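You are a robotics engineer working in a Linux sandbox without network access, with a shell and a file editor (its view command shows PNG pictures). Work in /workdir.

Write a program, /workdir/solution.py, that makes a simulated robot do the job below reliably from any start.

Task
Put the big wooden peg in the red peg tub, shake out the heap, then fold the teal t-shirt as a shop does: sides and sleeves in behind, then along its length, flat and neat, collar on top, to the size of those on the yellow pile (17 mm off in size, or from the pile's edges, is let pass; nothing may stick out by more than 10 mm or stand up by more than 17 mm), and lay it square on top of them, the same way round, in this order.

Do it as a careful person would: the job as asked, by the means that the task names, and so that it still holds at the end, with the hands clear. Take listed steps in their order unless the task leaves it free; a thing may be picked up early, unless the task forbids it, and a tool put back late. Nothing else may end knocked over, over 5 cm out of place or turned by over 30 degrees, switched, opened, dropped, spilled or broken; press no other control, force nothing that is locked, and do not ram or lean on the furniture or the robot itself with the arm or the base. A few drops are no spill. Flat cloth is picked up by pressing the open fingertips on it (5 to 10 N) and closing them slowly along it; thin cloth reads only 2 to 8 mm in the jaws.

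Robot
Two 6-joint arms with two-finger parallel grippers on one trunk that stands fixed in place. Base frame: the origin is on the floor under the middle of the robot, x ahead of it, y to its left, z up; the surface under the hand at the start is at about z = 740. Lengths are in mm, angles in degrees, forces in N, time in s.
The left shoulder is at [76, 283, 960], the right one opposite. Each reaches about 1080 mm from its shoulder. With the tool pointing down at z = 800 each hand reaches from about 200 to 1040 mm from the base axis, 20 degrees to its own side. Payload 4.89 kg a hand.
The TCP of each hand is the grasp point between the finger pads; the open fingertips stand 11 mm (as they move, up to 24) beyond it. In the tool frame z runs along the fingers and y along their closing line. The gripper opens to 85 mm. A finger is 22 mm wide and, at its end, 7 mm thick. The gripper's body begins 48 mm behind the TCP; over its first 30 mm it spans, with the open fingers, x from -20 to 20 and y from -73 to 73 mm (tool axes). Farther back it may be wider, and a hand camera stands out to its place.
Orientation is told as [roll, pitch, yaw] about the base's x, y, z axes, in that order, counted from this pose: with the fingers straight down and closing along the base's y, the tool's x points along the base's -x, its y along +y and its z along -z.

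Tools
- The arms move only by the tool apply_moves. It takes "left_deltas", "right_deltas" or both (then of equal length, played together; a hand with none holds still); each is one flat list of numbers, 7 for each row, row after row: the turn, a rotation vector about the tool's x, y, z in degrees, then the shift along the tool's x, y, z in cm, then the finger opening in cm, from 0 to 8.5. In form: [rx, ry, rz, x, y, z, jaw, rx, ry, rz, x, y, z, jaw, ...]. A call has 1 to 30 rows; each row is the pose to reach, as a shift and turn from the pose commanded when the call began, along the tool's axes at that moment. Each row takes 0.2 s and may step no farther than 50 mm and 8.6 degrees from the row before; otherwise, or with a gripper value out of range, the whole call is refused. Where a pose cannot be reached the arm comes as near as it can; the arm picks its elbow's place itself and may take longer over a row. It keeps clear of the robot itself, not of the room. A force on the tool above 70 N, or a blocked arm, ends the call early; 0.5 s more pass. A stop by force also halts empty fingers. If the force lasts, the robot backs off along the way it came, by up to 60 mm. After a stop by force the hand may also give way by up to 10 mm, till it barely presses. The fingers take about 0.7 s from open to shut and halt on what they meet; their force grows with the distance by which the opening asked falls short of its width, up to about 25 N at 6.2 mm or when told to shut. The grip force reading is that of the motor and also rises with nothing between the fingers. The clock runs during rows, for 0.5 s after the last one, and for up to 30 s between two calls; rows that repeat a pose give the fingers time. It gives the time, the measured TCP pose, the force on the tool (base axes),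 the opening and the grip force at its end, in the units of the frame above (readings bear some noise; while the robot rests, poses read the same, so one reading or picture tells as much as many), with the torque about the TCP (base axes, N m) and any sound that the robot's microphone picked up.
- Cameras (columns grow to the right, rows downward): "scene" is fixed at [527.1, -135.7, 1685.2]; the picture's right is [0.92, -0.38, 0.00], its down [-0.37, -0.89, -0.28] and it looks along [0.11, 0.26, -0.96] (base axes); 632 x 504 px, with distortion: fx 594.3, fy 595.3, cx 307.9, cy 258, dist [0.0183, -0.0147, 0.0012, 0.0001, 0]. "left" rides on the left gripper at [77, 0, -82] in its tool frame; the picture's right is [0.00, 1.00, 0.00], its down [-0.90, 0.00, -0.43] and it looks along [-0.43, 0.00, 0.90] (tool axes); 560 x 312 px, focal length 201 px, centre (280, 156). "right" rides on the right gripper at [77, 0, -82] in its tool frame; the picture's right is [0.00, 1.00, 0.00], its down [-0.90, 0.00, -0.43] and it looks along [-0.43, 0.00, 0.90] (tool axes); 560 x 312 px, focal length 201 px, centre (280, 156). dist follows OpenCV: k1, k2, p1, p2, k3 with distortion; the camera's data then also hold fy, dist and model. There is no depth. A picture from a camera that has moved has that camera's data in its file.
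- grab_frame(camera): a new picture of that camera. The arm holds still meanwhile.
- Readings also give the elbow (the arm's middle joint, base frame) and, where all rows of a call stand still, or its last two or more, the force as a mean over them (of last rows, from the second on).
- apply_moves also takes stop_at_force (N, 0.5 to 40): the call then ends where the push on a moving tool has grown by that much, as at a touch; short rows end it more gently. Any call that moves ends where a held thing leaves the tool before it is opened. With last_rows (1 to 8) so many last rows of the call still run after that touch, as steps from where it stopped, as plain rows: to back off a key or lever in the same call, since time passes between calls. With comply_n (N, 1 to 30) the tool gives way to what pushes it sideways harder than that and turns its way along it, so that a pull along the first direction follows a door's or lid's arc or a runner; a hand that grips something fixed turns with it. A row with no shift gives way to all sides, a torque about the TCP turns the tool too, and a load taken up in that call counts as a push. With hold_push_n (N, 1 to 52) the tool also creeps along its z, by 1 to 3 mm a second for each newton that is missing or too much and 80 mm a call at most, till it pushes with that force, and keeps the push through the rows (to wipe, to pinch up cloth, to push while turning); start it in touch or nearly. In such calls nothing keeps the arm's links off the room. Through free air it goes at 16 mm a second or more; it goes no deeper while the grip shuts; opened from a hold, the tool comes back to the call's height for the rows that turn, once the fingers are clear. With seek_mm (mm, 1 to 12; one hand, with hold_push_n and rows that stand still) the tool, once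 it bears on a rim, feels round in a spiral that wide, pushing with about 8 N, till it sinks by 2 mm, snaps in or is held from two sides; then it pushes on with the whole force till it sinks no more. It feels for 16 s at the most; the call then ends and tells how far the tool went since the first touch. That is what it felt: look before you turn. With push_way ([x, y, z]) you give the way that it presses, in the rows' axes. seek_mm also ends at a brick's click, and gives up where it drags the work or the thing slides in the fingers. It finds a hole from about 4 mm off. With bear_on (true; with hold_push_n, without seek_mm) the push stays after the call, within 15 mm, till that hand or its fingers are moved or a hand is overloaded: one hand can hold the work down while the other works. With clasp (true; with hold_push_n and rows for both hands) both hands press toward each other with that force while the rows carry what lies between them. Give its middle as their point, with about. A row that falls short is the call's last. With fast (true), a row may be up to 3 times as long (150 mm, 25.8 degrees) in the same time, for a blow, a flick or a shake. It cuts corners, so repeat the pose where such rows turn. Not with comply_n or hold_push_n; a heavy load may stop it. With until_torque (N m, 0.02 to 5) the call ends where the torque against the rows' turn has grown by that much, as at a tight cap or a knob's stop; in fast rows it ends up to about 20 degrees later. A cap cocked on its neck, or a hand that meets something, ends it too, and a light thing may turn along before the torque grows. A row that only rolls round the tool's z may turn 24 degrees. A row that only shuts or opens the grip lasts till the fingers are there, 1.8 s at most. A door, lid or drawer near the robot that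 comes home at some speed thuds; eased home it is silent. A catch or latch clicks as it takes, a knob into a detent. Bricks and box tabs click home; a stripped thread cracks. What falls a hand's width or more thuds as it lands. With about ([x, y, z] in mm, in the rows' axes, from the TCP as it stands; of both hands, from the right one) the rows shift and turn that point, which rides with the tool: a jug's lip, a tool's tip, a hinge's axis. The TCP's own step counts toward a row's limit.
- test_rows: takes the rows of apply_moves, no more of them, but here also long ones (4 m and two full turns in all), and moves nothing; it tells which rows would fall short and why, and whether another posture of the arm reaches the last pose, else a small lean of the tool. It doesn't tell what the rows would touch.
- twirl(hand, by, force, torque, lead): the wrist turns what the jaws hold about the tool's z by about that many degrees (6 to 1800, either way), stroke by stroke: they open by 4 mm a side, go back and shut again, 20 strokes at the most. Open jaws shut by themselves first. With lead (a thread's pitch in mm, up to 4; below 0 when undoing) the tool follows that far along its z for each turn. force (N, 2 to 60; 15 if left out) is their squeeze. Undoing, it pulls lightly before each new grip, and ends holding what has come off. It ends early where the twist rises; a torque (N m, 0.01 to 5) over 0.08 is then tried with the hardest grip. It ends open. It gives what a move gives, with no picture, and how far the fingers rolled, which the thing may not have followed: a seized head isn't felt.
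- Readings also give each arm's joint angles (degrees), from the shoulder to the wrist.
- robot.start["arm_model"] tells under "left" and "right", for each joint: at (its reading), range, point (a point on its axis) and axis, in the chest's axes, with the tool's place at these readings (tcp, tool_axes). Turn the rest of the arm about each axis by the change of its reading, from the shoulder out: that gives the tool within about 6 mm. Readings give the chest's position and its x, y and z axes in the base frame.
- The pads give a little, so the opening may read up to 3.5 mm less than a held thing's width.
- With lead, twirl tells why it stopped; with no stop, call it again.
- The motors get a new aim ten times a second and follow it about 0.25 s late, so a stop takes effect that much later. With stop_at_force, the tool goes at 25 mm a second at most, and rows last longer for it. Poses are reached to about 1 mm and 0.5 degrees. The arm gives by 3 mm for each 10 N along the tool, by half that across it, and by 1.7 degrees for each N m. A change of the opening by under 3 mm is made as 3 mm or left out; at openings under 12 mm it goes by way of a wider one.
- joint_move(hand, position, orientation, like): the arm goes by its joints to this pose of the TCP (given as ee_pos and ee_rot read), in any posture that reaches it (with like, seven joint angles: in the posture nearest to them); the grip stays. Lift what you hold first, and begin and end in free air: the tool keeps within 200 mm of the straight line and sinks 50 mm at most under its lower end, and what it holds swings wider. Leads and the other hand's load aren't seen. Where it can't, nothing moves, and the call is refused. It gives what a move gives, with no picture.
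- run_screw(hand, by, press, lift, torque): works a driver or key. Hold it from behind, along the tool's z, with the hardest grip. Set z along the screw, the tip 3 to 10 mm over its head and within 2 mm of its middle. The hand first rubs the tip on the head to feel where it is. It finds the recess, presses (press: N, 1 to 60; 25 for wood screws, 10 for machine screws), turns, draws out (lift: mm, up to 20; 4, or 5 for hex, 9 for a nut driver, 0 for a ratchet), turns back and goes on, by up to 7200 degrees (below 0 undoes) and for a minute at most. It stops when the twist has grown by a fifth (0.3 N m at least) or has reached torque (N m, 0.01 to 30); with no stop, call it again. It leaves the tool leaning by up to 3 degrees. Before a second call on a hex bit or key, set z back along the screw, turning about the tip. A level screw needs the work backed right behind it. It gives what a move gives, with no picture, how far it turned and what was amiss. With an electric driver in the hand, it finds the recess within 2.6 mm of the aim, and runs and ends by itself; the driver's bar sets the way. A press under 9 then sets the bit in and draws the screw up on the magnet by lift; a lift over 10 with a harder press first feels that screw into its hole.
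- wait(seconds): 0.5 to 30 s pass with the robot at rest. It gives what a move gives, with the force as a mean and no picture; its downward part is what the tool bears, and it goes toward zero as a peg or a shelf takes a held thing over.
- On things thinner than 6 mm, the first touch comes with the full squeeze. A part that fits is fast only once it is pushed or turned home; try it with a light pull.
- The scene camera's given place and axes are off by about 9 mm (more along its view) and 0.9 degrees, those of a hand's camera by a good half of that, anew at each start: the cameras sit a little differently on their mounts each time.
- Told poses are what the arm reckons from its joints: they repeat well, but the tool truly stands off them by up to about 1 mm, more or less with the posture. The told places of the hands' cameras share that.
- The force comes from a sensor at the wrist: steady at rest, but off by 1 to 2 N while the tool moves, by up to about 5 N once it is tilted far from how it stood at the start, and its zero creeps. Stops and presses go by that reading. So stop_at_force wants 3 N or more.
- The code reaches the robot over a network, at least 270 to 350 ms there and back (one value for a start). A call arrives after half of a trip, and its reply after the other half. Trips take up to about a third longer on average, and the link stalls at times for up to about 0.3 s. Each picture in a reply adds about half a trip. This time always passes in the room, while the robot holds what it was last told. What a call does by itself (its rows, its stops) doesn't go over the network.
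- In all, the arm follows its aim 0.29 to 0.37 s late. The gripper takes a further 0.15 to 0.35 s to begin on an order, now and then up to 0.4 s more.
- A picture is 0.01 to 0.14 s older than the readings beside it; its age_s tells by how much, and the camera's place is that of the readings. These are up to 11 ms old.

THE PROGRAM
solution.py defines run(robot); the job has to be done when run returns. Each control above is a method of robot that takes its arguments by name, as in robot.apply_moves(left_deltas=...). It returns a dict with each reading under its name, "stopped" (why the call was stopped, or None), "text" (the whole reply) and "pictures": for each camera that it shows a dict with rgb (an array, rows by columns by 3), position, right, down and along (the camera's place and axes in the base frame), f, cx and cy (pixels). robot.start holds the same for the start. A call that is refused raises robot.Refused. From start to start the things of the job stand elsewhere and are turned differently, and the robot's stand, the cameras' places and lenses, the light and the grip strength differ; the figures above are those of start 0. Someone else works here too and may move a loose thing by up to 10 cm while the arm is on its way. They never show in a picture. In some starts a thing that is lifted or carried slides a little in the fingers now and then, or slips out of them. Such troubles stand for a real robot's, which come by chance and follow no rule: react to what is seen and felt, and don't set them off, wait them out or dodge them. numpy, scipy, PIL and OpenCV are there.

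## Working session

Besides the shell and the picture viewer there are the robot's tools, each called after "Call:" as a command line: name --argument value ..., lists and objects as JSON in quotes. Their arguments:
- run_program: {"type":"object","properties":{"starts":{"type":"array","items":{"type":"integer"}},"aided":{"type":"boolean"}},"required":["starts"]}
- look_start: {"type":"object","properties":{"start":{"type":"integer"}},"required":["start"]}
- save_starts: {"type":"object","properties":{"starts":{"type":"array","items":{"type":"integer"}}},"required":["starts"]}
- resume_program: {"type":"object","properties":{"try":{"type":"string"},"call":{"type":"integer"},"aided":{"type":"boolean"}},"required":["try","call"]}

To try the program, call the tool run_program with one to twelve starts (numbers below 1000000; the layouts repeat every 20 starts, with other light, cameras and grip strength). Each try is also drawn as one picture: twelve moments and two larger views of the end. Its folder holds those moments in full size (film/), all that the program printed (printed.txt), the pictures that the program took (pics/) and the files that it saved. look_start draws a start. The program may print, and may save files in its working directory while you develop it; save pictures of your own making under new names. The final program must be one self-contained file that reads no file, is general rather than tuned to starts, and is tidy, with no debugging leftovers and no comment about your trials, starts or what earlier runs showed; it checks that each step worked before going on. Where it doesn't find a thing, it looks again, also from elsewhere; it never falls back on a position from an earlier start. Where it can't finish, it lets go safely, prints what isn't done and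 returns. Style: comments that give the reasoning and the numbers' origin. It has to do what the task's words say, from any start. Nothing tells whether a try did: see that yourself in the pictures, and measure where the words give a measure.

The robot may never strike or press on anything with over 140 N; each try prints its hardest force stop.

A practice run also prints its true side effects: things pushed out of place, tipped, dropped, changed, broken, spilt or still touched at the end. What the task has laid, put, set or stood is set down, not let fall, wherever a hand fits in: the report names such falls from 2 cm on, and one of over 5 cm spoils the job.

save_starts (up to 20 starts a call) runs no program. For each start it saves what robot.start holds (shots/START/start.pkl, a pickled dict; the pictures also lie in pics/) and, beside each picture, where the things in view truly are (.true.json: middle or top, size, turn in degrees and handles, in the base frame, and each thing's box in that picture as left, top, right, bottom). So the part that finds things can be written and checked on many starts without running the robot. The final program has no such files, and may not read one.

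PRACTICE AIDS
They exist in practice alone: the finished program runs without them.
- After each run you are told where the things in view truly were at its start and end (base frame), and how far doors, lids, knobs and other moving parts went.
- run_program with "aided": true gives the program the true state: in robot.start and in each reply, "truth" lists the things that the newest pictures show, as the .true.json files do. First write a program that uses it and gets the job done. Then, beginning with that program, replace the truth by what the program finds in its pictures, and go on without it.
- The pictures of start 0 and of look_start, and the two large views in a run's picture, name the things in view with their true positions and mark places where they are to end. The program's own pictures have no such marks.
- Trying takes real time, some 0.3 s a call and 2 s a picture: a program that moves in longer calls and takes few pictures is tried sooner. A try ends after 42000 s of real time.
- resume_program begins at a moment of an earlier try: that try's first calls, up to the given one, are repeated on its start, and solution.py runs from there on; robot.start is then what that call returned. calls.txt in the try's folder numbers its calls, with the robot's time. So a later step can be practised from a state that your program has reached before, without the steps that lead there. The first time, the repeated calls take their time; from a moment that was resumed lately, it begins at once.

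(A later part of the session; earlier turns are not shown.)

```bash
cd /workdir; cat dev/core.py dev/cloth.py
```

```text
import math
from dataclasses import dataclass, field, replace
from functools import cached_property
from itertools import combinations, product

import cv2
import numpy as np
from scipy import ndimage, optimize
from scipy.spatial.transform import Rotation

HANDS = ("left", "right")
SIDE = {"left": 1.0, "right": -1.0}          # sign of y on each hand's own side
OTHER = {"left": "right", "right": "left"}


class Failed(Exception):
    """A step that cannot be finished."""


class Mishap(Failed):
    """The shirt did not do as meant; it can be spread out and folded anew."""


# ---------------------------------------------------------------- geometry

def vec(*values):
    return np.array(values, float)


def unit(v):
    return np.asarray(v, float) / max(np.linalg.norm(v), 1e-9)


def heading(degrees):
    return vec(math.cos(math.radians(degrees)), math.sin(math.radians(degrees)))


def bearing(v):
    return math.degrees(math.atan2(v[1], v[0]))


def cross(a, b):
    return vec(a[1] * b[2] - a[2] * b[1], a[2] * b[0] - a[0] * b[2], a[0] * b[1] - a[1] * b[0])


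def left_of(v):
    return vec(-v[1], v[0])


def wrap(angle, period=360.0):
    return (angle + period / 2) % period - period / 2


def at(xy, z):
    return vec(xy[0], xy[1], z)


# ---------------------------------------------------------------- the arms

FINGERS_DOWN = np.diag([-1.0, 1.0, -1.0])    # tool axes at roll = pitch = yaw = 0
TIP = 24.0                                   # shut fingertips beyond the TCP


@dataclass(frozen=True)
class Pose:
    """A hand's pose, told by the place of its shut fingertips.

    yaw is not wrapped, so that the wrist turns the way that is meant. lean is
    the level direction in which the fingers point, its length in degrees.
    """
    tip: np.ndarray
    yaw: float = 0.0
    lean: np.ndarray = field(default_factory=lambda: np.zeros(2))
    jaw: float = 85.0

    @cached_property
    def axes(self):
        tilt = cv2.Rodrigues(np.radians([self.lean[1], -self.lean[0], 0.0]))[0]
        return tilt @ cv2.Rodrigues(np.radians([0.0, 0.0, self.yaw]))[0] @ FINGERS_DOWN

    @property
    def tcp(self):
        return self.tip - TIP * self.axes[:, 2]

    def but(self, **changes):
        return replace(self, **changes)

    def shifted(self, *shift):
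        return self.but(tip=self.tip + vec(*shift))

    def toward(self, goal, t):
        return Pose(self.tip + t * (goal.tip - self.tip), self.yaw + t * (goal.yaw - self.yaw),
                    self.lean + t * (goal.lean - self.lean), goal.jaw)


# Link lengths, read off robot.start["arm_model"].
SHOULDER = vec(60.0, 420.0, 960.0)           # the left arm's; the right one mirrors it
UPPER_ARM, FOREARM, WRIST_OFFSET, WRIST_LINK, WRIST_TO_TCP = 425.0, 392.0, 134.0, 100.0, 242.0
STRETCH = UPPER_ARM + FOREARM - 8.0          # a fully stretched elbow is slow and inexact
FOLDED = 230.0                               # nearer than this, the wrist is over the trunk
MOST_LEAN = 55.0                             # beyond this the gripper's body comes down to the fingertips' level
ARM_GAP = 58.0                               # the robot stops arms that are 45 mm apart by this model


def arm_links(hand, pose):
    """The arm as capsules (end, end, radius), or None if it cannot take the pose."""
    mirror = vec(1.0, SIDE[hand], 1.0)
    axes = pose.axes * mirror[:, None]
    tcp, along = pose.tcp * mirror, axes[:, 2]
    wrist3 = tcp - WRIST_TO_TCP * along
    out = (wrist3 - SHOULDER)[:2]
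    if np.linalg.norm(out) < 2 * WRIST_OFFSET:
        return None
    forward = at(heading(bearing(out) + math.degrees(math.asin(WRIST_OFFSET / np.linalg.norm(out)))), 0)
    across = at(left_of(forward), 0)
    link = unit(cross(along, across))
    wrist2 = wrist3 - WRIST_LINK * link
    wrist1 = wrist2 + WRIST_OFFSET * across
    span = np.linalg.norm(wrist1 - SHOULDER)
    last_joint = math.degrees(math.atan2(-axes[:, 0] @ cross(link, along), -axes[:, 0] @ link))
    last_joint = SIDE[hand] * pose.yaw + wrap(last_joint - SIDE[hand] * pose.yaw)
    if not FOLDED < span <= STRETCH or abs(last_joint) > 168:
        return None
    line = (wrist1 - SHOULDER) / span
    foot = (span ** 2 + UPPER_ARM ** 2 - FOREARM ** 2) / (2 * span)
    elbow = SHOULDER + foot * line + math.sqrt(UPPER_ARM ** 2 - foot ** 2) * cross(line, across)
    camera = tcp + axes @ vec(77, 0, -82)
    capsules = [(SHOULDER - WRIST_OFFSET * across, elbow - WRIST_OFFSET * across, 58),
                (elbow, wrist1, 45), (wrist1 + 15 * across, wrist2, 45),
                (wrist2 - 15 * link, wrist3, 45), (wrist3 - 15 * along, tcp - 100 * along, 45),
                (tcp - 60 * along - 45 * axes[:, 1], tcp - 60 * along + 45 * axes[:, 1], 24),
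                (tcp - 95 * along, camera, 24)]
    capsules += [(tcp - 40 * along + finger, tcp + 10 * along + finger, 14)
                 for finger in (axes[:, 1] * (pose.jaw / 2 + 6) * side for side in (1, -1))]
    return [(a * mirror, b * mirror, radius) for a, b, radius in capsules]


def arm_clearance(poses):
    """The gap between the two arms; far below zero if one cannot take its pose."""
    balls = []
    for hand in HANDS:
        links = arm_links(hand, poses[hand])
        if links is None:
            return -1000.0
        balls.append(np.array([[*(a + t * (b - a)), radius] for a, b, radius in links
                               for t in np.linspace(0, 1, 2 + int(np.linalg.norm(b - a) / 30))]))
    left, right = balls
    gaps = np.linalg.norm(left[:, None, :3] - right[None, :, :3], axis=2) - left[:, 3:] - right[:, 3]
    return float(gaps.min())


def within_reach(hand, pose):
    """The pose, leaning as little more as is needed to reach it; as it is if no lean helps."""
    outward = pose.tip[:2] - SHOULDER[:2] * vec(1, SIDE[hand])
    way = unit(outward) * (1 if np.linalg.norm(outward) > 600 else -1)       # away from the shoulder if far, else toward it
    for extra in range(0, 72):
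        leaning = pose.but(lean=pose.lean + extra * way)
        if arm_links(hand, leaning):
            return leaning
    return pose


def keep_apart(poses, last=None):
    """Both hands' poses, with their leans changed as little as keeps the arms apart and in reach.

    Along a path the search starts from the last poses' leans, so that the arms stay on their sides of each other.
    """
    def cost(trial):
        return (sum(np.sum((pose.lean - poses[hand].lean) ** 2) + 40 * max(np.linalg.norm(pose.lean) - MOST_LEAN, 0) ** 2
                    for hand, pose in trial.items()) + 300 * max(ARM_GAP + 2 - arm_clearance(trial), 0))

    best = {hand: within_reach(hand, poses[hand].but(lean=(last or poses)[hand].lean)) for hand in HANDS}
    least = cost(best)
    for step in (8, 3):
        while least > 0:
            trials = [{**best, hand: best[hand].but(lean=best[hand].lean + step * heading(way))}
                      for hand in HANDS for way in range(0, 360, 45)]
            costs = [cost(trial) for trial in trials]
            if min(costs) >= least:
                break
            best, least = trials[np.argmin(costs)], min(costs)
    return best


def path_apart(legs, start):
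    """Legs for both hands, each changed by keep_apart."""
    path = [start]
    for leg in legs:
        path.append(keep_apart(leg, path[-1]))
    return path[1:]


def wrist_yaw(yaw, near, turn=0.0, most=135.0):
    """Of the yaws that give the same closing line, the one nearest to near that the wrist can take and turn on from."""
    yaws = wrap(yaw, 180) + vec(-180, 0, 180)
    return float(min(yaws, key=lambda y: abs(y - near) + 20 * max(0, abs(y) - most, abs(y + turn) - most)))


def hand_points(pose):
    """Corners of the fingers, the gripper's body and the camera, the fingertips' four first."""
    finger = pose.jaw / 2
    sections = ((4, 11, finger + 7), (20, 11, finger + 10), (38, 13, finger + 16), (55, 15, finger + 30), (72, 20, 70))
    corners = [(x * a, y * b, -back) for back, x, y in sections for a in (1, -1) for b in (1, -1)]
    corners += [(97, y, -back) for y in (-22, 22) for back in (90, 120)]
    return pose.tip + np.array(corners) @ pose.axes.T


class Arms:
    """Moves the hands through poses in the base frame."""

    def __init__(self, robot):
        self.robot, self.reply, self.pose = robot, robot.start, {}
        for hand in HANDS:
            self.pose[hand] = self.measured(hand, Pose(np.zeros(3)))

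    def measured(self, hand, like):
        turn = Rotation.from_euler("xyz", self.reply[hand + "_ee_rot"], degrees=True)
        along = turn.apply([0.0, 0.0, -1.0])
        lean = unit(along[:2]) * math.degrees(math.acos(np.clip(-along[2], -1, 1)))
        spin = Rotation.from_rotvec([-lean[1], lean[0], 0.0], degrees=True) * turn
        yaw = like.yaw + wrap(spin.as_rotvec(degrees=True)[2] - like.yaw)
        return Pose(vec(*self.reply[hand + "_ee_pos"]) + TIP * along, yaw, lean, like.jaw)

    def force(self, hand):
        return vec(*self.reply[hand + "_wrist_force"])

    def gap(self, hand):
        return self.reply[hand + "_finger_gap"]

    def play(self, rows, **options):
        """Plays one pose a row for each hand; tells whether the rows ran to their end."""
        count = max(len(path) for path in rows.values())
        for first in range(0, count, 30):
            deltas, last = {}, {}
            for hand, path in rows.items():
                axes, origin, numbers = self.pose[hand].axes, self.pose[hand].tcp, []
                for k in range(first, min(count, first + 30)):
                    last[hand] = pose = path[min(k, len(path) - 1)]
                    numbers += [*Rotation.from_matrix(axes.T @ pose.axes).as_rotvec(degrees=True),
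                                *(axes.T @ (pose.tcp - origin) / 10), pose.jaw / 10]
                deltas[hand + "_deltas"] = [float(x) for x in numbers]
            self.reply = self.robot.apply_moves(**deltas, **options)
            arrived = not self.reply["stopped"]
            for hand, goal in last.items():
                arrived &= self.note_pose(hand, goal, free=not options.keys() & {"hold_push_n", "stop_at_force"})
            if not arrived:
                log("  not arrived:", self.reply["stopped"], [l for l in self.reply["text"].split("\n") if ":" not in l[:45]], {h: (np.round(g.tip), np.round(self.pose[h].tip)) for h, g in last.items()})  # DEV
                return False
        return True

    def note_pose(self, hand, goal, free):
        """Keeps track of the commanded pose, from which the next rows count."""
        now = self.measured(hand, goal)
        twist = angle_between(now, goal)
        load = np.linalg.norm(self.force(hand))
        if twist < 1.0 + 0.3 * load:
            now = goal.but(tip=now.tip)
        if load > 3:            # the arm gives by 0.3 mm a newton along the tool, by half that across
            along = now.axes[:, 2]
            now = now.but(tip=now.tip - 0.15 * (self.force(hand) + (self.force(hand) @ along) * along))
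        self.pose[hand] = now
        return not free or (np.linalg.norm(now.tip - goal.tip) < 12 and twist < 6)

    def rows(self, legs, step=45.0, turn=8.0):
        """Rows through legs (each: hand -> pose) on straight lines, both hands in time."""
        now = {hand: self.pose[hand] for leg in legs for hand in leg}
        rows = {hand: [pose] for hand, pose in now.items()}
        for leg in legs:
            goal = {**now, **{hand: within_reach(hand, pose) for hand, pose in leg.items()}}
            for point in between(now, goal, step, turn):
                point = {hand: within_reach(hand, pose) for hand, pose in point.items()}
                for row in between({hand: path[-1] for hand, path in rows.items()}, point, step + 3, turn + 0.4):
                    for hand in rows:
                        rows[hand].append(row[hand])
            now = goal
        return {hand: path[1:] for hand, path in rows.items()}

    def move(self, *legs, step=45.0, turn=8.0, **options):
        return self.play(self.rows(legs, step, turn), **options)

    def travel(self, goal, *then):
        """Goes through free air to goal, by a way that keeps the arms apart, and on through further legs."""
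        now = dict(self.pose)
        goal = {**now, **{hand: within_reach(hand, pose) for hand, pose in goal.items()}}
        wide = lambda poses: {hand: pose.shifted(-40, SIDE[hand] * 130, 0) for hand, pose in poses.items()}
        enough = min(ARM_GAP, arm_clearance(now), arm_clearance(goal)) - 4
        best = (-np.inf, None)
        over = lambda hand: [{hand: now[hand].shifted(0, SIDE[hand] * 200, 100)}, {OTHER[hand]: goal[OTHER[hand]]},
                             {hand: goal[hand].shifted(0, 0, 100)}, goal]
        for route in ([goal], *([{hand: goal[hand]}, goal] for hand in HANDS), [wide(now), wide(goal), goal], *map(over, HANDS)):
            rows = self.rows(route)
            gap = min(arm_clearance(dict(zip(rows, row))) for row in zip(*rows.values()))
            best = max(best, (gap, route), key=lambda entry: entry[0])
            if gap >= enough:
                break
        return self.move(*best[1], *then)


def between(start, goal, step, turn):
    """Evenly spaced rows from start to goal, none longer than step (mm) and turn (degrees)."""
    count = 1
    for hand, a in start.items():
        b = goal[hand]
        swing = math.hypot(b.yaw - a.yaw, np.linalg.norm(b.lean - a.lean))
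        way = np.linalg.norm(b.tip - a.tip) + TIP * math.radians(np.linalg.norm(b.lean - a.lean))
        count = max(count, math.ceil(way / step), math.ceil(swing / turn))
    while True:
        rows = [{hand: a.toward(goal[hand], k / count) for hand, a in start.items()} for k in range(count + 1)]
        if all(angle_between(a[hand], b[hand]) <= turn for a, b in zip(rows, rows[1:]) for hand in start):
            return rows[1:]
        count += 1


def angle_between(a, b):
    return math.degrees(math.acos(np.clip((np.trace(a.axes.T @ b.axes) - 1) / 2, -1, 1)))


# ---------------------------------------------------------------- reading the shirt

BODY_WIDTH, SHIRT_LENGTH, SLEEVE_SPAN = 306.0, 435.0, 470.0     # of the shirt lying flat


class Cloth:
    """The teal shirt's outline as seen from above."""

    def __init__(self, pictures, grid):
        self.grid = grid
        self.rgb, seen = top_view(pictures, grid)
        teal = is_teal(self.rgb) & seen
        self.area = teal.sum() * grid.step ** 2
        if self.area < 5000:
            self.area = 0
            return
        # The white sun on its front is 2 to 3 times as bright as the cloth, and has at most 1.25 times
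        # as much red as blue; the pale board has 1.4 times.
        light = self.rgb.sum(axis=2)
        sun = (~teal & (light > 1.7 * np.median(light[teal])) & (self.rgb[..., 0] < 1.32 * self.rgb[..., 2])
               & (ndimage.distance_transform_edt(~teal) < 26 / grid.step))
        self.mask = largest_patch(teal | ndimage.binary_dilation(sun, iterations=2))
        self.face_up = largest_patch(sun & self.mask).sum() * grid.step ** 2 > 200      # the whole disc has 2100 mm2
        self.print_area = largest_patch(sun & self.mask).sum() * grid.step ** 2  # DEV
        self.whole = not (ndimage.binary_dilation(self.mask) & ~ndimage.binary_erosion(seen)).any()
        rim = cv2.findContours(self.mask.astype(np.uint8), cv2.RETR_EXTERNAL, cv2.CHAIN_APPROX_NONE)[0][0]
        rim = ndimage.gaussian_filter1d(grid.place(rim[:, 0, ::-1]), 1.0, axis=0, mode="wrap")
        way = np.r_[0, np.cumsum(np.linalg.norm(np.diff(rim, axis=0), axis=1))]
        self.points = np.stack([np.interp(np.arange(0, way[-1], 2.0), way, xy) for xy in rim.T], axis=1)
        self.middle = (self.points.min(axis=0) + self.points.max(axis=0)) / 2

    def covers(self, places):
        cells = np.moveaxis(self.grid.cell(places), -1, 0)
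        return ndimage.map_coordinates(self.mask, cells, order=0)

    def share(self, frame, us, vs):
        """Which part of a rectangle in a frame is covered."""
        u, v = np.meshgrid(np.arange(*us, 5.0), np.arange(*vs, 5.0))
        return self.covers(frame.place(u[..., None], v[..., None])).mean()

    def corners(self):
        """Outward corners as (place, direction, sharpness); a right angle has a sharpness of 15."""
        bulge = self.points - (np.roll(self.points, 11, axis=0) + np.roll(self.points, -11, axis=0)) / 2
        sharpness = np.linalg.norm(bulge, axis=1) * self.covers(self.points - bulge)
        peaks = (sharpness > 6) & (sharpness == ndimage.maximum_filter1d(sharpness, 21, mode="wrap"))
        return [(self.points[k], unit(bulge[k]), sharpness[k]) for k in np.flatnonzero(peaks)]

    def corner_pairs(self, hem=None):
        """Pairs of corners, first those most likely to be the sleeves: sharp, far apart and in line with the hem."""
        def merit(pair):
            (a, _, sharp_a), (b, _, sharp_b) = pair
            return np.linalg.norm(a - b) + 4 * (sharp_a + sharp_b) - (abs((a - b) @ hem.axis) if hem else 0)

        return sorted(combinations(self.corners(), 2), key=merit, reverse=True)

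    def hem(self, expected):
        """The hem, if it lies open, as a frame that points to the collar.

        It is the straight edge between two corners behind which the cloth is one body wide.
        A side can look much the same, so the expected direction of the collar decides close calls.
        """
        best = (0.75, None)
        for (a, _, _), (b, _, _) in self.corner_pairs():
            width, axis = np.linalg.norm(a - b), left_of(unit(a - b))
            hem = Box((a + b) / 2, axis if axis @ (self.middle - a) > 0 else -axis, width=width)
            if 250 < width < 325 and hem.local(self.points)[:, 0].min() > -28:
                beside = max(self.share(hem, (20, 110), vs) for vs in ((-205, -175), (175, 205)))
                score = (min(self.share(hem, us, (-130, 131)) for us in ((18, 45), (45, 150)))
                         - beside - abs(width - 292) / 300 + 0.15 * (hem.axis @ expected))
                best = max(best, (score, hem), key=lambda entry: entry[0])
        return best[1]

    def neck(self, frame):
        """The middle between the collar's tips, given a frame whose u runs from the collar to the hem.

        The tips are the ends of the convex hull's edge that bridges the neck.
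        """
        local = frame.local(self.points)
        hull = cv2.approxPolyDP(cv2.convexHull(local.astype(np.float32)), 1.5, True)[:, 0]
        middle = (local[:, 0].min() + local[:, 0].max()) / 2
        for a, b in zip(hull, np.roll(hull, 1, axis=0)):
            if a[0] < middle and a[1] * b[1] <= 0 and 75 < np.linalg.norm(a - b) < 135:
                return frame.place(*(a + b) / 2)
        return None

    def edge(self, frame, side, start, end):
        """The outermost point (u, distance from the middle line) on one side, between two values of u."""
        local = frame.local(self.points) * (1, side)
        local = local[(local[:, 0] >= start) & (local[:, 0] <= end)]
        return local[np.argmax(local[:, 1])] if len(local) else vec(start, 0)

    def end(self, frame, v):
        """The largest u of the cloth, in a strip as wide as a finger."""
        local = frame.local(self.points)
        return local[np.abs(local[:, 1] - v) < 11, 0].max(initial=-40)

    def sides(self, frame, us):
        """How far the cloth reaches to the left and to the right of the middle line, at each value of u."""
        return np.array([[self.edge(frame, side, u - 8, u + 8)[1] for u in us] for side in (1, -1)])

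    def centred(self, frame, start, end):
        """The frame, shifted and turned onto the cloth's middle line between two values of u."""
        us = np.linspace(start, end, 12)
        left, right = self.sides(frame, us)
        slope, offset = np.polyfit(us, (left - right) / 2, 1)
        return Box(frame.place(0, offset), heading(bearing(frame.axis) + math.degrees(slope)), width=np.mean(left + right))

    def flat_shirt(self, hem):
        """The shirt's frame, from the neck to the hem, if it lies spread out and face down."""
        neck = self.neck(Box(hem.centre, -hem.axis))
        if neck is None or self.face_up:
            return None
        shirt = Box(neck, unit(hem.centre - neck), np.linalg.norm(hem.centre - neck))
        body = np.array([[self.edge(shirt, side, u, u + 10)[1] for side in (1, -1)] for u in range(210, 391, 30)])
        shoulders = [self.edge(shirt, side, 40, 90)[1] for side in (1, -1)]
        log("flat?", round(shirt.length), body.round().T.tolist(), np.round(shoulders), round(bearing(shirt.axis), 1), round(bearing(-hem.axis), 1))  # DEV
        spread = (abs(shirt.length - SHIRT_LENGTH) < 30 and body.sum(axis=1).mean() > BODY_WIDTH - 14
                  and body.min() > BODY_WIDTH / 2 - 20 and min(shoulders) > BODY_WIDTH / 2 - 5)
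        return shirt if spread else None
```

```bash
cd /workdir; cat dev/devtools.py dev/variant.py dev/build.sh; cat dev/hm.py dev/hp.py dev/pk.py dev/off.py dev/seq.py dev/last.py; ls; ls tries | tail -30
```

```text
import time, json
T0=time.time(); DEV={'stage':'survey','n':0,'truth':{}}
ROUNDS,FOLDINGS,LOWER,SIDE_IN,SLACK,CROSS_IN,BITE,DIP=4,1,385,0,60,-2,38,4
FIRST,RELEASE,PHI,HOLD,LEAN,DRAG=('right','left'),0,75,62,52,25
HEM_SLACK,STROKE,FORWARD=16,3,0
PUSH,CLEAR,TILT,ROOMY=8,0.5,30,38
def log(*a):
    with np.printoptions(precision=1,suppress=True,linewidth=200):
        with open('log.txt','a') as f: print(*a,file=f)
def say(job,tag):
    a=job.arms; r=a.reply
    log('   ',tag,'t',r['t'],'w%.0f'%(time.time()-T0),*[f"| {h[0]} {np.round(a.pose[h].tip).astype(int).tolist()} y{a.pose[h].yaw:.0f} l{np.round(a.pose[h].lean).astype(int).tolist()} F{r[h+'_wrist_force']} gap {r[h+'_finger_gap']}" for h in HANDS],'clr %.0f'%arm_clearance(a.pose))
def stage(job,name):
    DEV['stage']=name; log('==',name,job.arms.reply['t'])
def keep(job,hand,data):
    DEV['n']+=1; name='%02d_%s_%s'%(DEV['n'],DEV['stage'],hand)
    cv2.imwrite(name+'.png',data['rgb'][:,:,::-1])
    d={k:(v.tolist() if hasattr(v,'tolist') else v) for k,v in data.items() if k!='rgb'}
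    d.update(mount=job.mount.get(hand,np.zeros(6)).tolist(),jaw=job.arms.gap(hand) if hand in HANDS else 0,tee=DEV['truth'].get('teal t-shirt'))
    json.dump(d,open(name+'.json','w'))
def tee():
    t=DEV['truth'].get('teal t-shirt')
    return t and {k:t[k] for k in ('own_corners','neck','top_z','lies_open','corners')}
def show(job,cloth):
    cv2.imwrite('map%02d_%s.png'%(DEV['n'],DEV['stage']),np.clip(cloth.rgb[::-1,::-1,::-1]*1.15,0,255).astype(np.uint8))
    log('look',DEV['n'],'area',cloth.area,cloth.area and cloth.whole,tee())
def profile(cloth,shirt):
    L=cloth.end(shirt,0)
    log('profile',shirt.centre,round(bearing(shirt.axis),1),'ends',[round(cloth.end(shirt,v)) for v in (60,0,-60)],*[[round(cloth.edge(shirt,s,u-15,u+15)[1]) for u in range(45,int(L),30)] for s in (1,-1)])
def peek(job,tag):
    DEV['stage']=tag
    for h in HANDS: job.picture(h)
def feel(job,hand,outward,tag,pic=False):
    a=job.arms; r=a.reply; p=a.measured(hand,a.pose[hand]).but(jaw=a.gap(hand)); h=inner_tip(p,outward)[2]+13*(max(p.jaw-12,0)/73)**2-job.table
    tilt=-p.lean@outward; F=a.force(hand); T=vec(*r[hand+'_wrist_torque'])*1000-np.cross(p.tip-p.tcp,F)
    log('     ',hand[0],tag,'gap',p.jaw,'tilt %.0f in %.1f out %.1f'%(tilt,h,h-(p.jaw+7)*math.sin(math.radians(tilt))),'Fz %.1f Fout %.1f'%(F[2],F[:2]@outward),'arm %.0f'%(T[:2]@left_of(outward)/max(F[2],1)),r['stopped'] or '')
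    if pic: old=DEV['stage']; DEV['stage']='pinch'; job.picture(hand); DEV['stage']=old
def relief(job,frame,tag,us):
    old=DEV['stage']; DEV['stage']=tag; hand='left' if frame.centre[1]>0 else 'right'
    for u in us: job.look_down(hand,frame.place(u,0),290,-SIDE[hand]*90)
    DEV['stage']=old
def verdict(job,cloth,tag):
    show(job,cloth); p=job.pile
    if not cloth.area: return
    q=p.local(cloth.points); back=replace(p,axis=-p.axis)
    res=dict(far=[round(cloth.end(p,v)) for v in (52,0,-52)],near=[round(cloth.end(back,v)) for v in (-60,0,60)],left=[round(cloth.edge(p,1,u-15,u+15)[1]) for u in range(-90,91,30)],right=[round(cloth.edge(p,-1,u-15,u+15)[1]) for u in range(-90,91,30)],top=(tee() or {}).get('top_z'))
    log(tag,res); pass
    return res
def final(job,cloth):
    verdict(job,cloth,'FINAL'); extra(job,cloth)
def extra(job,cloth): pass
PILES=[[703,-410],[683,-363],[555,-330],[557,-484],[785,-275],[725,-249],[536,-334],[673,-409],[634,-281],[676,-263],[638,-216],[581,-279],[575,-373],[610,-442],[630,-255],[722,-347],[637,-271],[673,-226],[690,-202],[755,-327]]
def layout(job): return int(np.argmin(np.linalg.norm(np.array(PILES)-job.pile.centre,axis=1)))
def begin(job):
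    r=job.robot; grab=r.grab_frame
    class Spy:
        start,Refused=r.start,r.Refused
        def grab_frame(s,**k):
            out=grab(**k); DEV['truth']={t['name']:t for t in out.get('truth') or []}; return out
    job.robot=Spy()
    survey=job.survey; job.survey=lambda:(survey(),variant(job))
def variant(job): pass
def variant(job):
    global RELEASE,BITE,HEM_SLACK,STROKE,FORWARD
    n=layout(job)
    HEM_SLACK,STROKE,FORWARD,RELEASE={2:(0,2,0,0),3:(0,4,10,1),5:(0,3,0,1),7:(10,3,10,0),9:(10,2,0,1),13:(10,4,0,0),14:(16,3,0,0),16:(16,3,10,1),1:(16,2,0,0),
        4:(22,3,0,1),10:(22,4,0,0),11:(22,2,10,1)}.get(n,(16,3,0,0))
    BITE=34+HEM_SLACK*0.4
    log('layout',n,'HEM_SLACK,STROKE,FORWARD,RELEASE',HEM_SLACK,STROKE,FORWARD,RELEASE)
#!/bin/bash
cd /workdir; cat dev/core.py dev/camera.py dev/find.py dev/cloth.py dev/job.py dev/devtools.py dev/variant.py > solution.py
# hm.py PRE starts [tag]: stereo height maps (over the pile top) of the last check pictures
import sys; sys.path.insert(0,'/workdir/dev')
exec(open('/workdir/dev/off.py').read())
import re
pre,ss=sys.argv[1],sys.argv[2].split(','); tag=sys.argv[3] if len(sys.argv)>3 else 'check'
tiles=[]
for s in ss:
    run=f'/workdir/runs/{pre}_start{s}'
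    fs=sorted(glob.glob(f'{run}/[0-9]*_{tag}_*.png'))[-4:]
    if not fs: continue
    pics=[K(f) for f in fs]
    t=open(run+'/log.txt').read(); line=[l for l in t.split('\n') if l.startswith('survey')][0]
    m=re.findall(r'centre=array\(\[([^\]]*)\]\), axis=array\(\[([^\]]*)\]\)',line)[2]
    c=np.array([float(x) for x in m[0].split(',')]); pos=np.array([p.position[:2] for p in pics]); 
    ax=unit(pos[1]-pos[0]+pos[2]-pos[3]); c=pos.mean(0)
    g=Grid(c,(135,125),800,1.5,ax)
    h,q=sweep(pics,g,np.arange(785,862,1.5),win=6)
    rgb=np.zeros(g.shape+(3,)); 
    # ortho picture at the measured heights
    cells=np.stack(np.indices(g.shape),-1); P3=np.dstack([g.place(cells),ndimage.median_filter(h,7)])
    d=np.array([np.linalg.norm(P3[...,:2]-p.position[:2],axis=2) for p in pics]).argmin(0)
    for k,p in enumerate(pics):
        px=p.pixels(P3).astype(np.float32); v=cv2.remap(p.rgb,px[...,0],px[...,1],cv2.INTER_LINEAR); rgb[d==k]=v[d==k]
    teal=ndimage.binary_erosion(ndimage.binary_fill_holes(is_teal(rgb.astype(np.float32))),iterations=4)
    hm=ndimage.median_filter(h,5)-791
    print(s,'pct 10/50/90/99',np.percentile(hm[teal],[10,50,90,99]).round(),'true top',json.load(open(fs[-1][:-3]+'json'))['tee']['top_z']-791)
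    a=hcol(hm,0,60); a[~ndimage.binary_dilation(teal,iterations=4)]//=4
    im=np.vstack([bgr(rgb,1.0),a]); im=cv2.resize(im,None,fx=1.4,fy=1.4); cv2.putText(im,s,(3,14),0,0.5,(0,255,255),1); tiles.append(im)
n=6
rows=[np.hstack(tiles[i:i+n]+[tiles[0]*0]*(n-len(tiles[i:i+n]) if len(tiles)>n else 0)) for i in range(0,len(tiles),n)]
cv2.imwrite('/workdir/v/a.png',np.vstack(rows))
# hp.py PRE starts [tag]: stereo height maps of the packet on the table
import sys; sys.path.insert(0,'/workdir/dev')
exec(open('/workdir/dev/off.py').read())
pre,ss=sys.argv[1],sys.argv[2].split(','); tiles=[]
for s in ss:
    pics=[K(f) for f in sorted(glob.glob(f'/workdir/runs/{pre}_start{s}/[0-9]*_packet_*.png'))[-3:]]
    pos=np.array([p.position[:2] for p in pics]); g=Grid(pos[1]+10*unit(pos[2]-pos[0]),(125,110),760,1.5,unit(pos[2]-pos[0]))
    h,q=sweep(pics,g,np.arange(736,800,1.5),win=6); hm=ndimage.median_filter(h,5)-740
    teal=ndimage.binary_erosion(ndimage.binary_fill_holes(is_teal(top_view(pics,g)[0])),iterations=5)
    print(s,np.percentile(hm[teal],[10,50,90,99]).round(),end=' | ')
    a=hcol(hm,0,60); a[~teal[::-1,::-1]]//=4; a=cv2.resize(a,None,fx=1.2,fy=1.2); cv2.putText(a,s,(3,14),0,0.5,(0,255,255),1); tiles.append(a)
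tiles+=[tiles[0]*0]*(-len(tiles)%6)
cv2.imwrite('/workdir/v/a.png',np.vstack([np.hstack(tiles[i:i+6]) for i in range(0,len(tiles),6)]))
# pk.py PRE: packet on the table and pinch summary
import sys,glob,re,numpy as np
for run in sorted(glob.glob(f'/workdir/runs/{sys.argv[1]}_start*')):
    L=open(run+'/log.txt').read().split('\n'); out=[run[-3:]]
    try:
        i=max(k for k,l in enumerate(L) if l.startswith('== across'))
        s=[l for l in L[:i] if l.startswith('look')][-1]; out.append('strip top %d'%(float(re.search(r"'top_z': ([\d.]+)",s)[1])-740))
        lk=[l for l in L[i:] if l.startswith('look')]; pr=[l for l in L[i:] if l.startswith('profile')][0]
        k=L.index(pr); T=eval(L[k-1][L[k-1].index('{'):])
        m=re.match(r'profile \[([^\]]*)\] (\S+) ends (\[[^\]]*\]) (\[[^\]]*\]) (\[[^\]]*\])',pr); c=np.array(m[1].split(),float); a=np.radians(float(m[2])); ax=np.array([np.cos(a),np.sin(a)])
        u=lambda p:round((np.array(p[:2])-c)@ax)
        out+=['top',round(T['top_z']-740),'hem u',[u(p) for p in T['own_corners'][:2]],'neck',u(T['neck']),'L',m[3],'W',(np.array(eval(m[4]))+eval(m[5])).tolist()]
        out+=['gaps',re.findall(r'gap ([\d.]+)',[l for l in L[i:] if 'pinched' in l][-1]),re.findall(r'leant gap ([\d.]+)','\n'.join(L)),'h',re.findall(r'pressed ([\d.]+)','\n'.join(L))]
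    except Exception as e: out.append(repr(e))
    print(*[str(o).replace("'",'').replace(', ',',') for o in out])
import sys,glob,json,os,time,pickle; sys.path.insert(0,'/workdir/dev')
import lib0
from lib0 import sheet
for f in ('core','camera','find','cloth'):
    if os.path.exists(f'/workdir/dev/{f}.py'): exec(open(f'/workdir/dev/{f}.py').read())
def log(*a): print(*a)
np.set_printoptions(suppress=True,linewidth=200)
RUNS=sorted(glob.glob('/workdir/runs/01[01]_start*'),key=lambda s:s[-3:])
def P(run,tag,hand,jaw=85,mounts=None):
    d=lib0.load(f'{run}/{tag}_{hand}.png'); p=Picture.of(d,jaw)
    return p if mounts is None else p.corrected(mounts[hand])
def TR(run,tag,hand): return json.load(open(f'{run}/{tag}_{hand}.json'))['truth']
def bgr(rgb,gain=None):
    g=110/max(np.median(rgb[...,0]),1) if gain is None else gain
    return np.clip(rgb[::-1,::-1,::-1]*g*1.3,0,255).astype(np.uint8).copy()
def K(f):
    d=lib0.load(f); return Picture.of(d,d['jaw']).corrected(d['mount'])
def sweep(pics,grid,zs,win=7,pairs=None):
    cost=[]
    for z in zs:
        vs=[]
        for p in pics:
            rgb,ok=replace(grid,z=z).view(p); L=np.log(rgb.sum(2)+20); L=blur(L,0.7/grid.step)-blur(L,4/grid.step); vs.append((L,ok))
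        s=0; n=1e-6
        for i,j in pairs or combinations(range(len(pics)),2):
            a,b=vs[i][0],vs[j][0]; ok=vs[i][1]&vs[j][1]; w=win/grid.step
            a=np.tanh(a/0.03); b=np.tanh(b/0.03)
            s=s+ok*blur(a*b,w)/np.sqrt(blur(a*a,w)*blur(b*b,w)+1e-9); n=n+ok
        cost.append(s/n)
    cost=np.array(cost); return np.array(zs)[cost.argmax(0)],cost.max(0)
def hcol(h,lo,hi): return cv2.applyColorMap(np.clip((h[::-1,::-1]-lo)*255/(hi-lo),0,255).astype(np.uint8),cv2.COLORMAP_TURBO)
# seq.py RUN pattern cols x0,y0,x1,y1 scale
import sys,glob,re,os,cv2,numpy as np
runs=sys.argv[1].split(','); pat=sys.argv[2]; cols=int(sys.argv[3]); x0,y0,x1,y1=map(int,sys.argv[4].split(',')); sc=float(sys.argv[5])
T=[]
for run in runs:
  for f in sorted(glob.glob(f'/workdir/runs/{run.replace(":","_start")}/[0-9]*.png'),key=lambda f:int(os.path.basename(f).split('_')[0])):
    if re.search(pat,os.path.basename(f)):
        im=cv2.imread(f); im=np.clip(im*(135/np.percentile(im[y0:y1,x0:x1,1],75)),0,255).astype(np.uint8)[y0:y1,x0:x1]; im=cv2.resize(im,None,fx=sc,fy=sc,interpolation=cv2.INTER_CUBIC); cv2.putText(im,run[-3:]+' '+os.path.basename(f)[:-4],(3,12),0,0.4,(0,255,255),1); T.append(im)
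T+=[T[0]*0]*(-len(T)%cols)
cv2.imwrite('/workdir/v/a.png',np.vstack([np.hstack(T[i:i+cols]) for i in range(0,len(T),cols)]))
# last.py PRE starts kinds width half: last map of each kind, one column per start
import sys,glob,os,cv2,numpy as np; sys.path.insert(0,'/workdir/dev')
from maps import crop
pre,ss,kinds,w=sys.argv[1],sys.argv[2].split(','),sys.argv[3].split(','),int(sys.argv[4]); n=int(sys.argv[5]) if len(sys.argv)>5 else 6
HALF=dict(spread=260,sides=240,across=130)
cols=[]
for s in ss:
    c=[]
    for k in kinds:
        f=sorted(glob.glob(f'/workdir/runs/{pre}_start{s}/map*_{k}.png'),key=lambda f:int(os.path.basename(f)[3:].split('_')[0]))
        im=cv2.resize(crop(f[-1],HALF.get(k,140)),(w,w),interpolation=cv2.INTER_CUBIC) if f else np.zeros((w,w,3),np.uint8)
        if k=='sides': im=cv2.resize(im,None,fx=1.5,fy=1.5)[:,int(w*.25):int(w*.25)+w]
        cv2.putText(im,s+' '+str(len(f)),(3,12),0,0.4,(0,255,255),1); c.append(im)
    cols.append(np.vstack(c))
cols+=[cols[0]*0]*(-len(cols)%n)
cv2.imwrite('/workdir/v/a.png',np.vstack([np.hstack(cols[i:i+n]) for i in range(0,len(cols),n)]))
dev
pics
runs
shots
solution.py
start0
vls: cannot access 'tries': No such file or directory
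```

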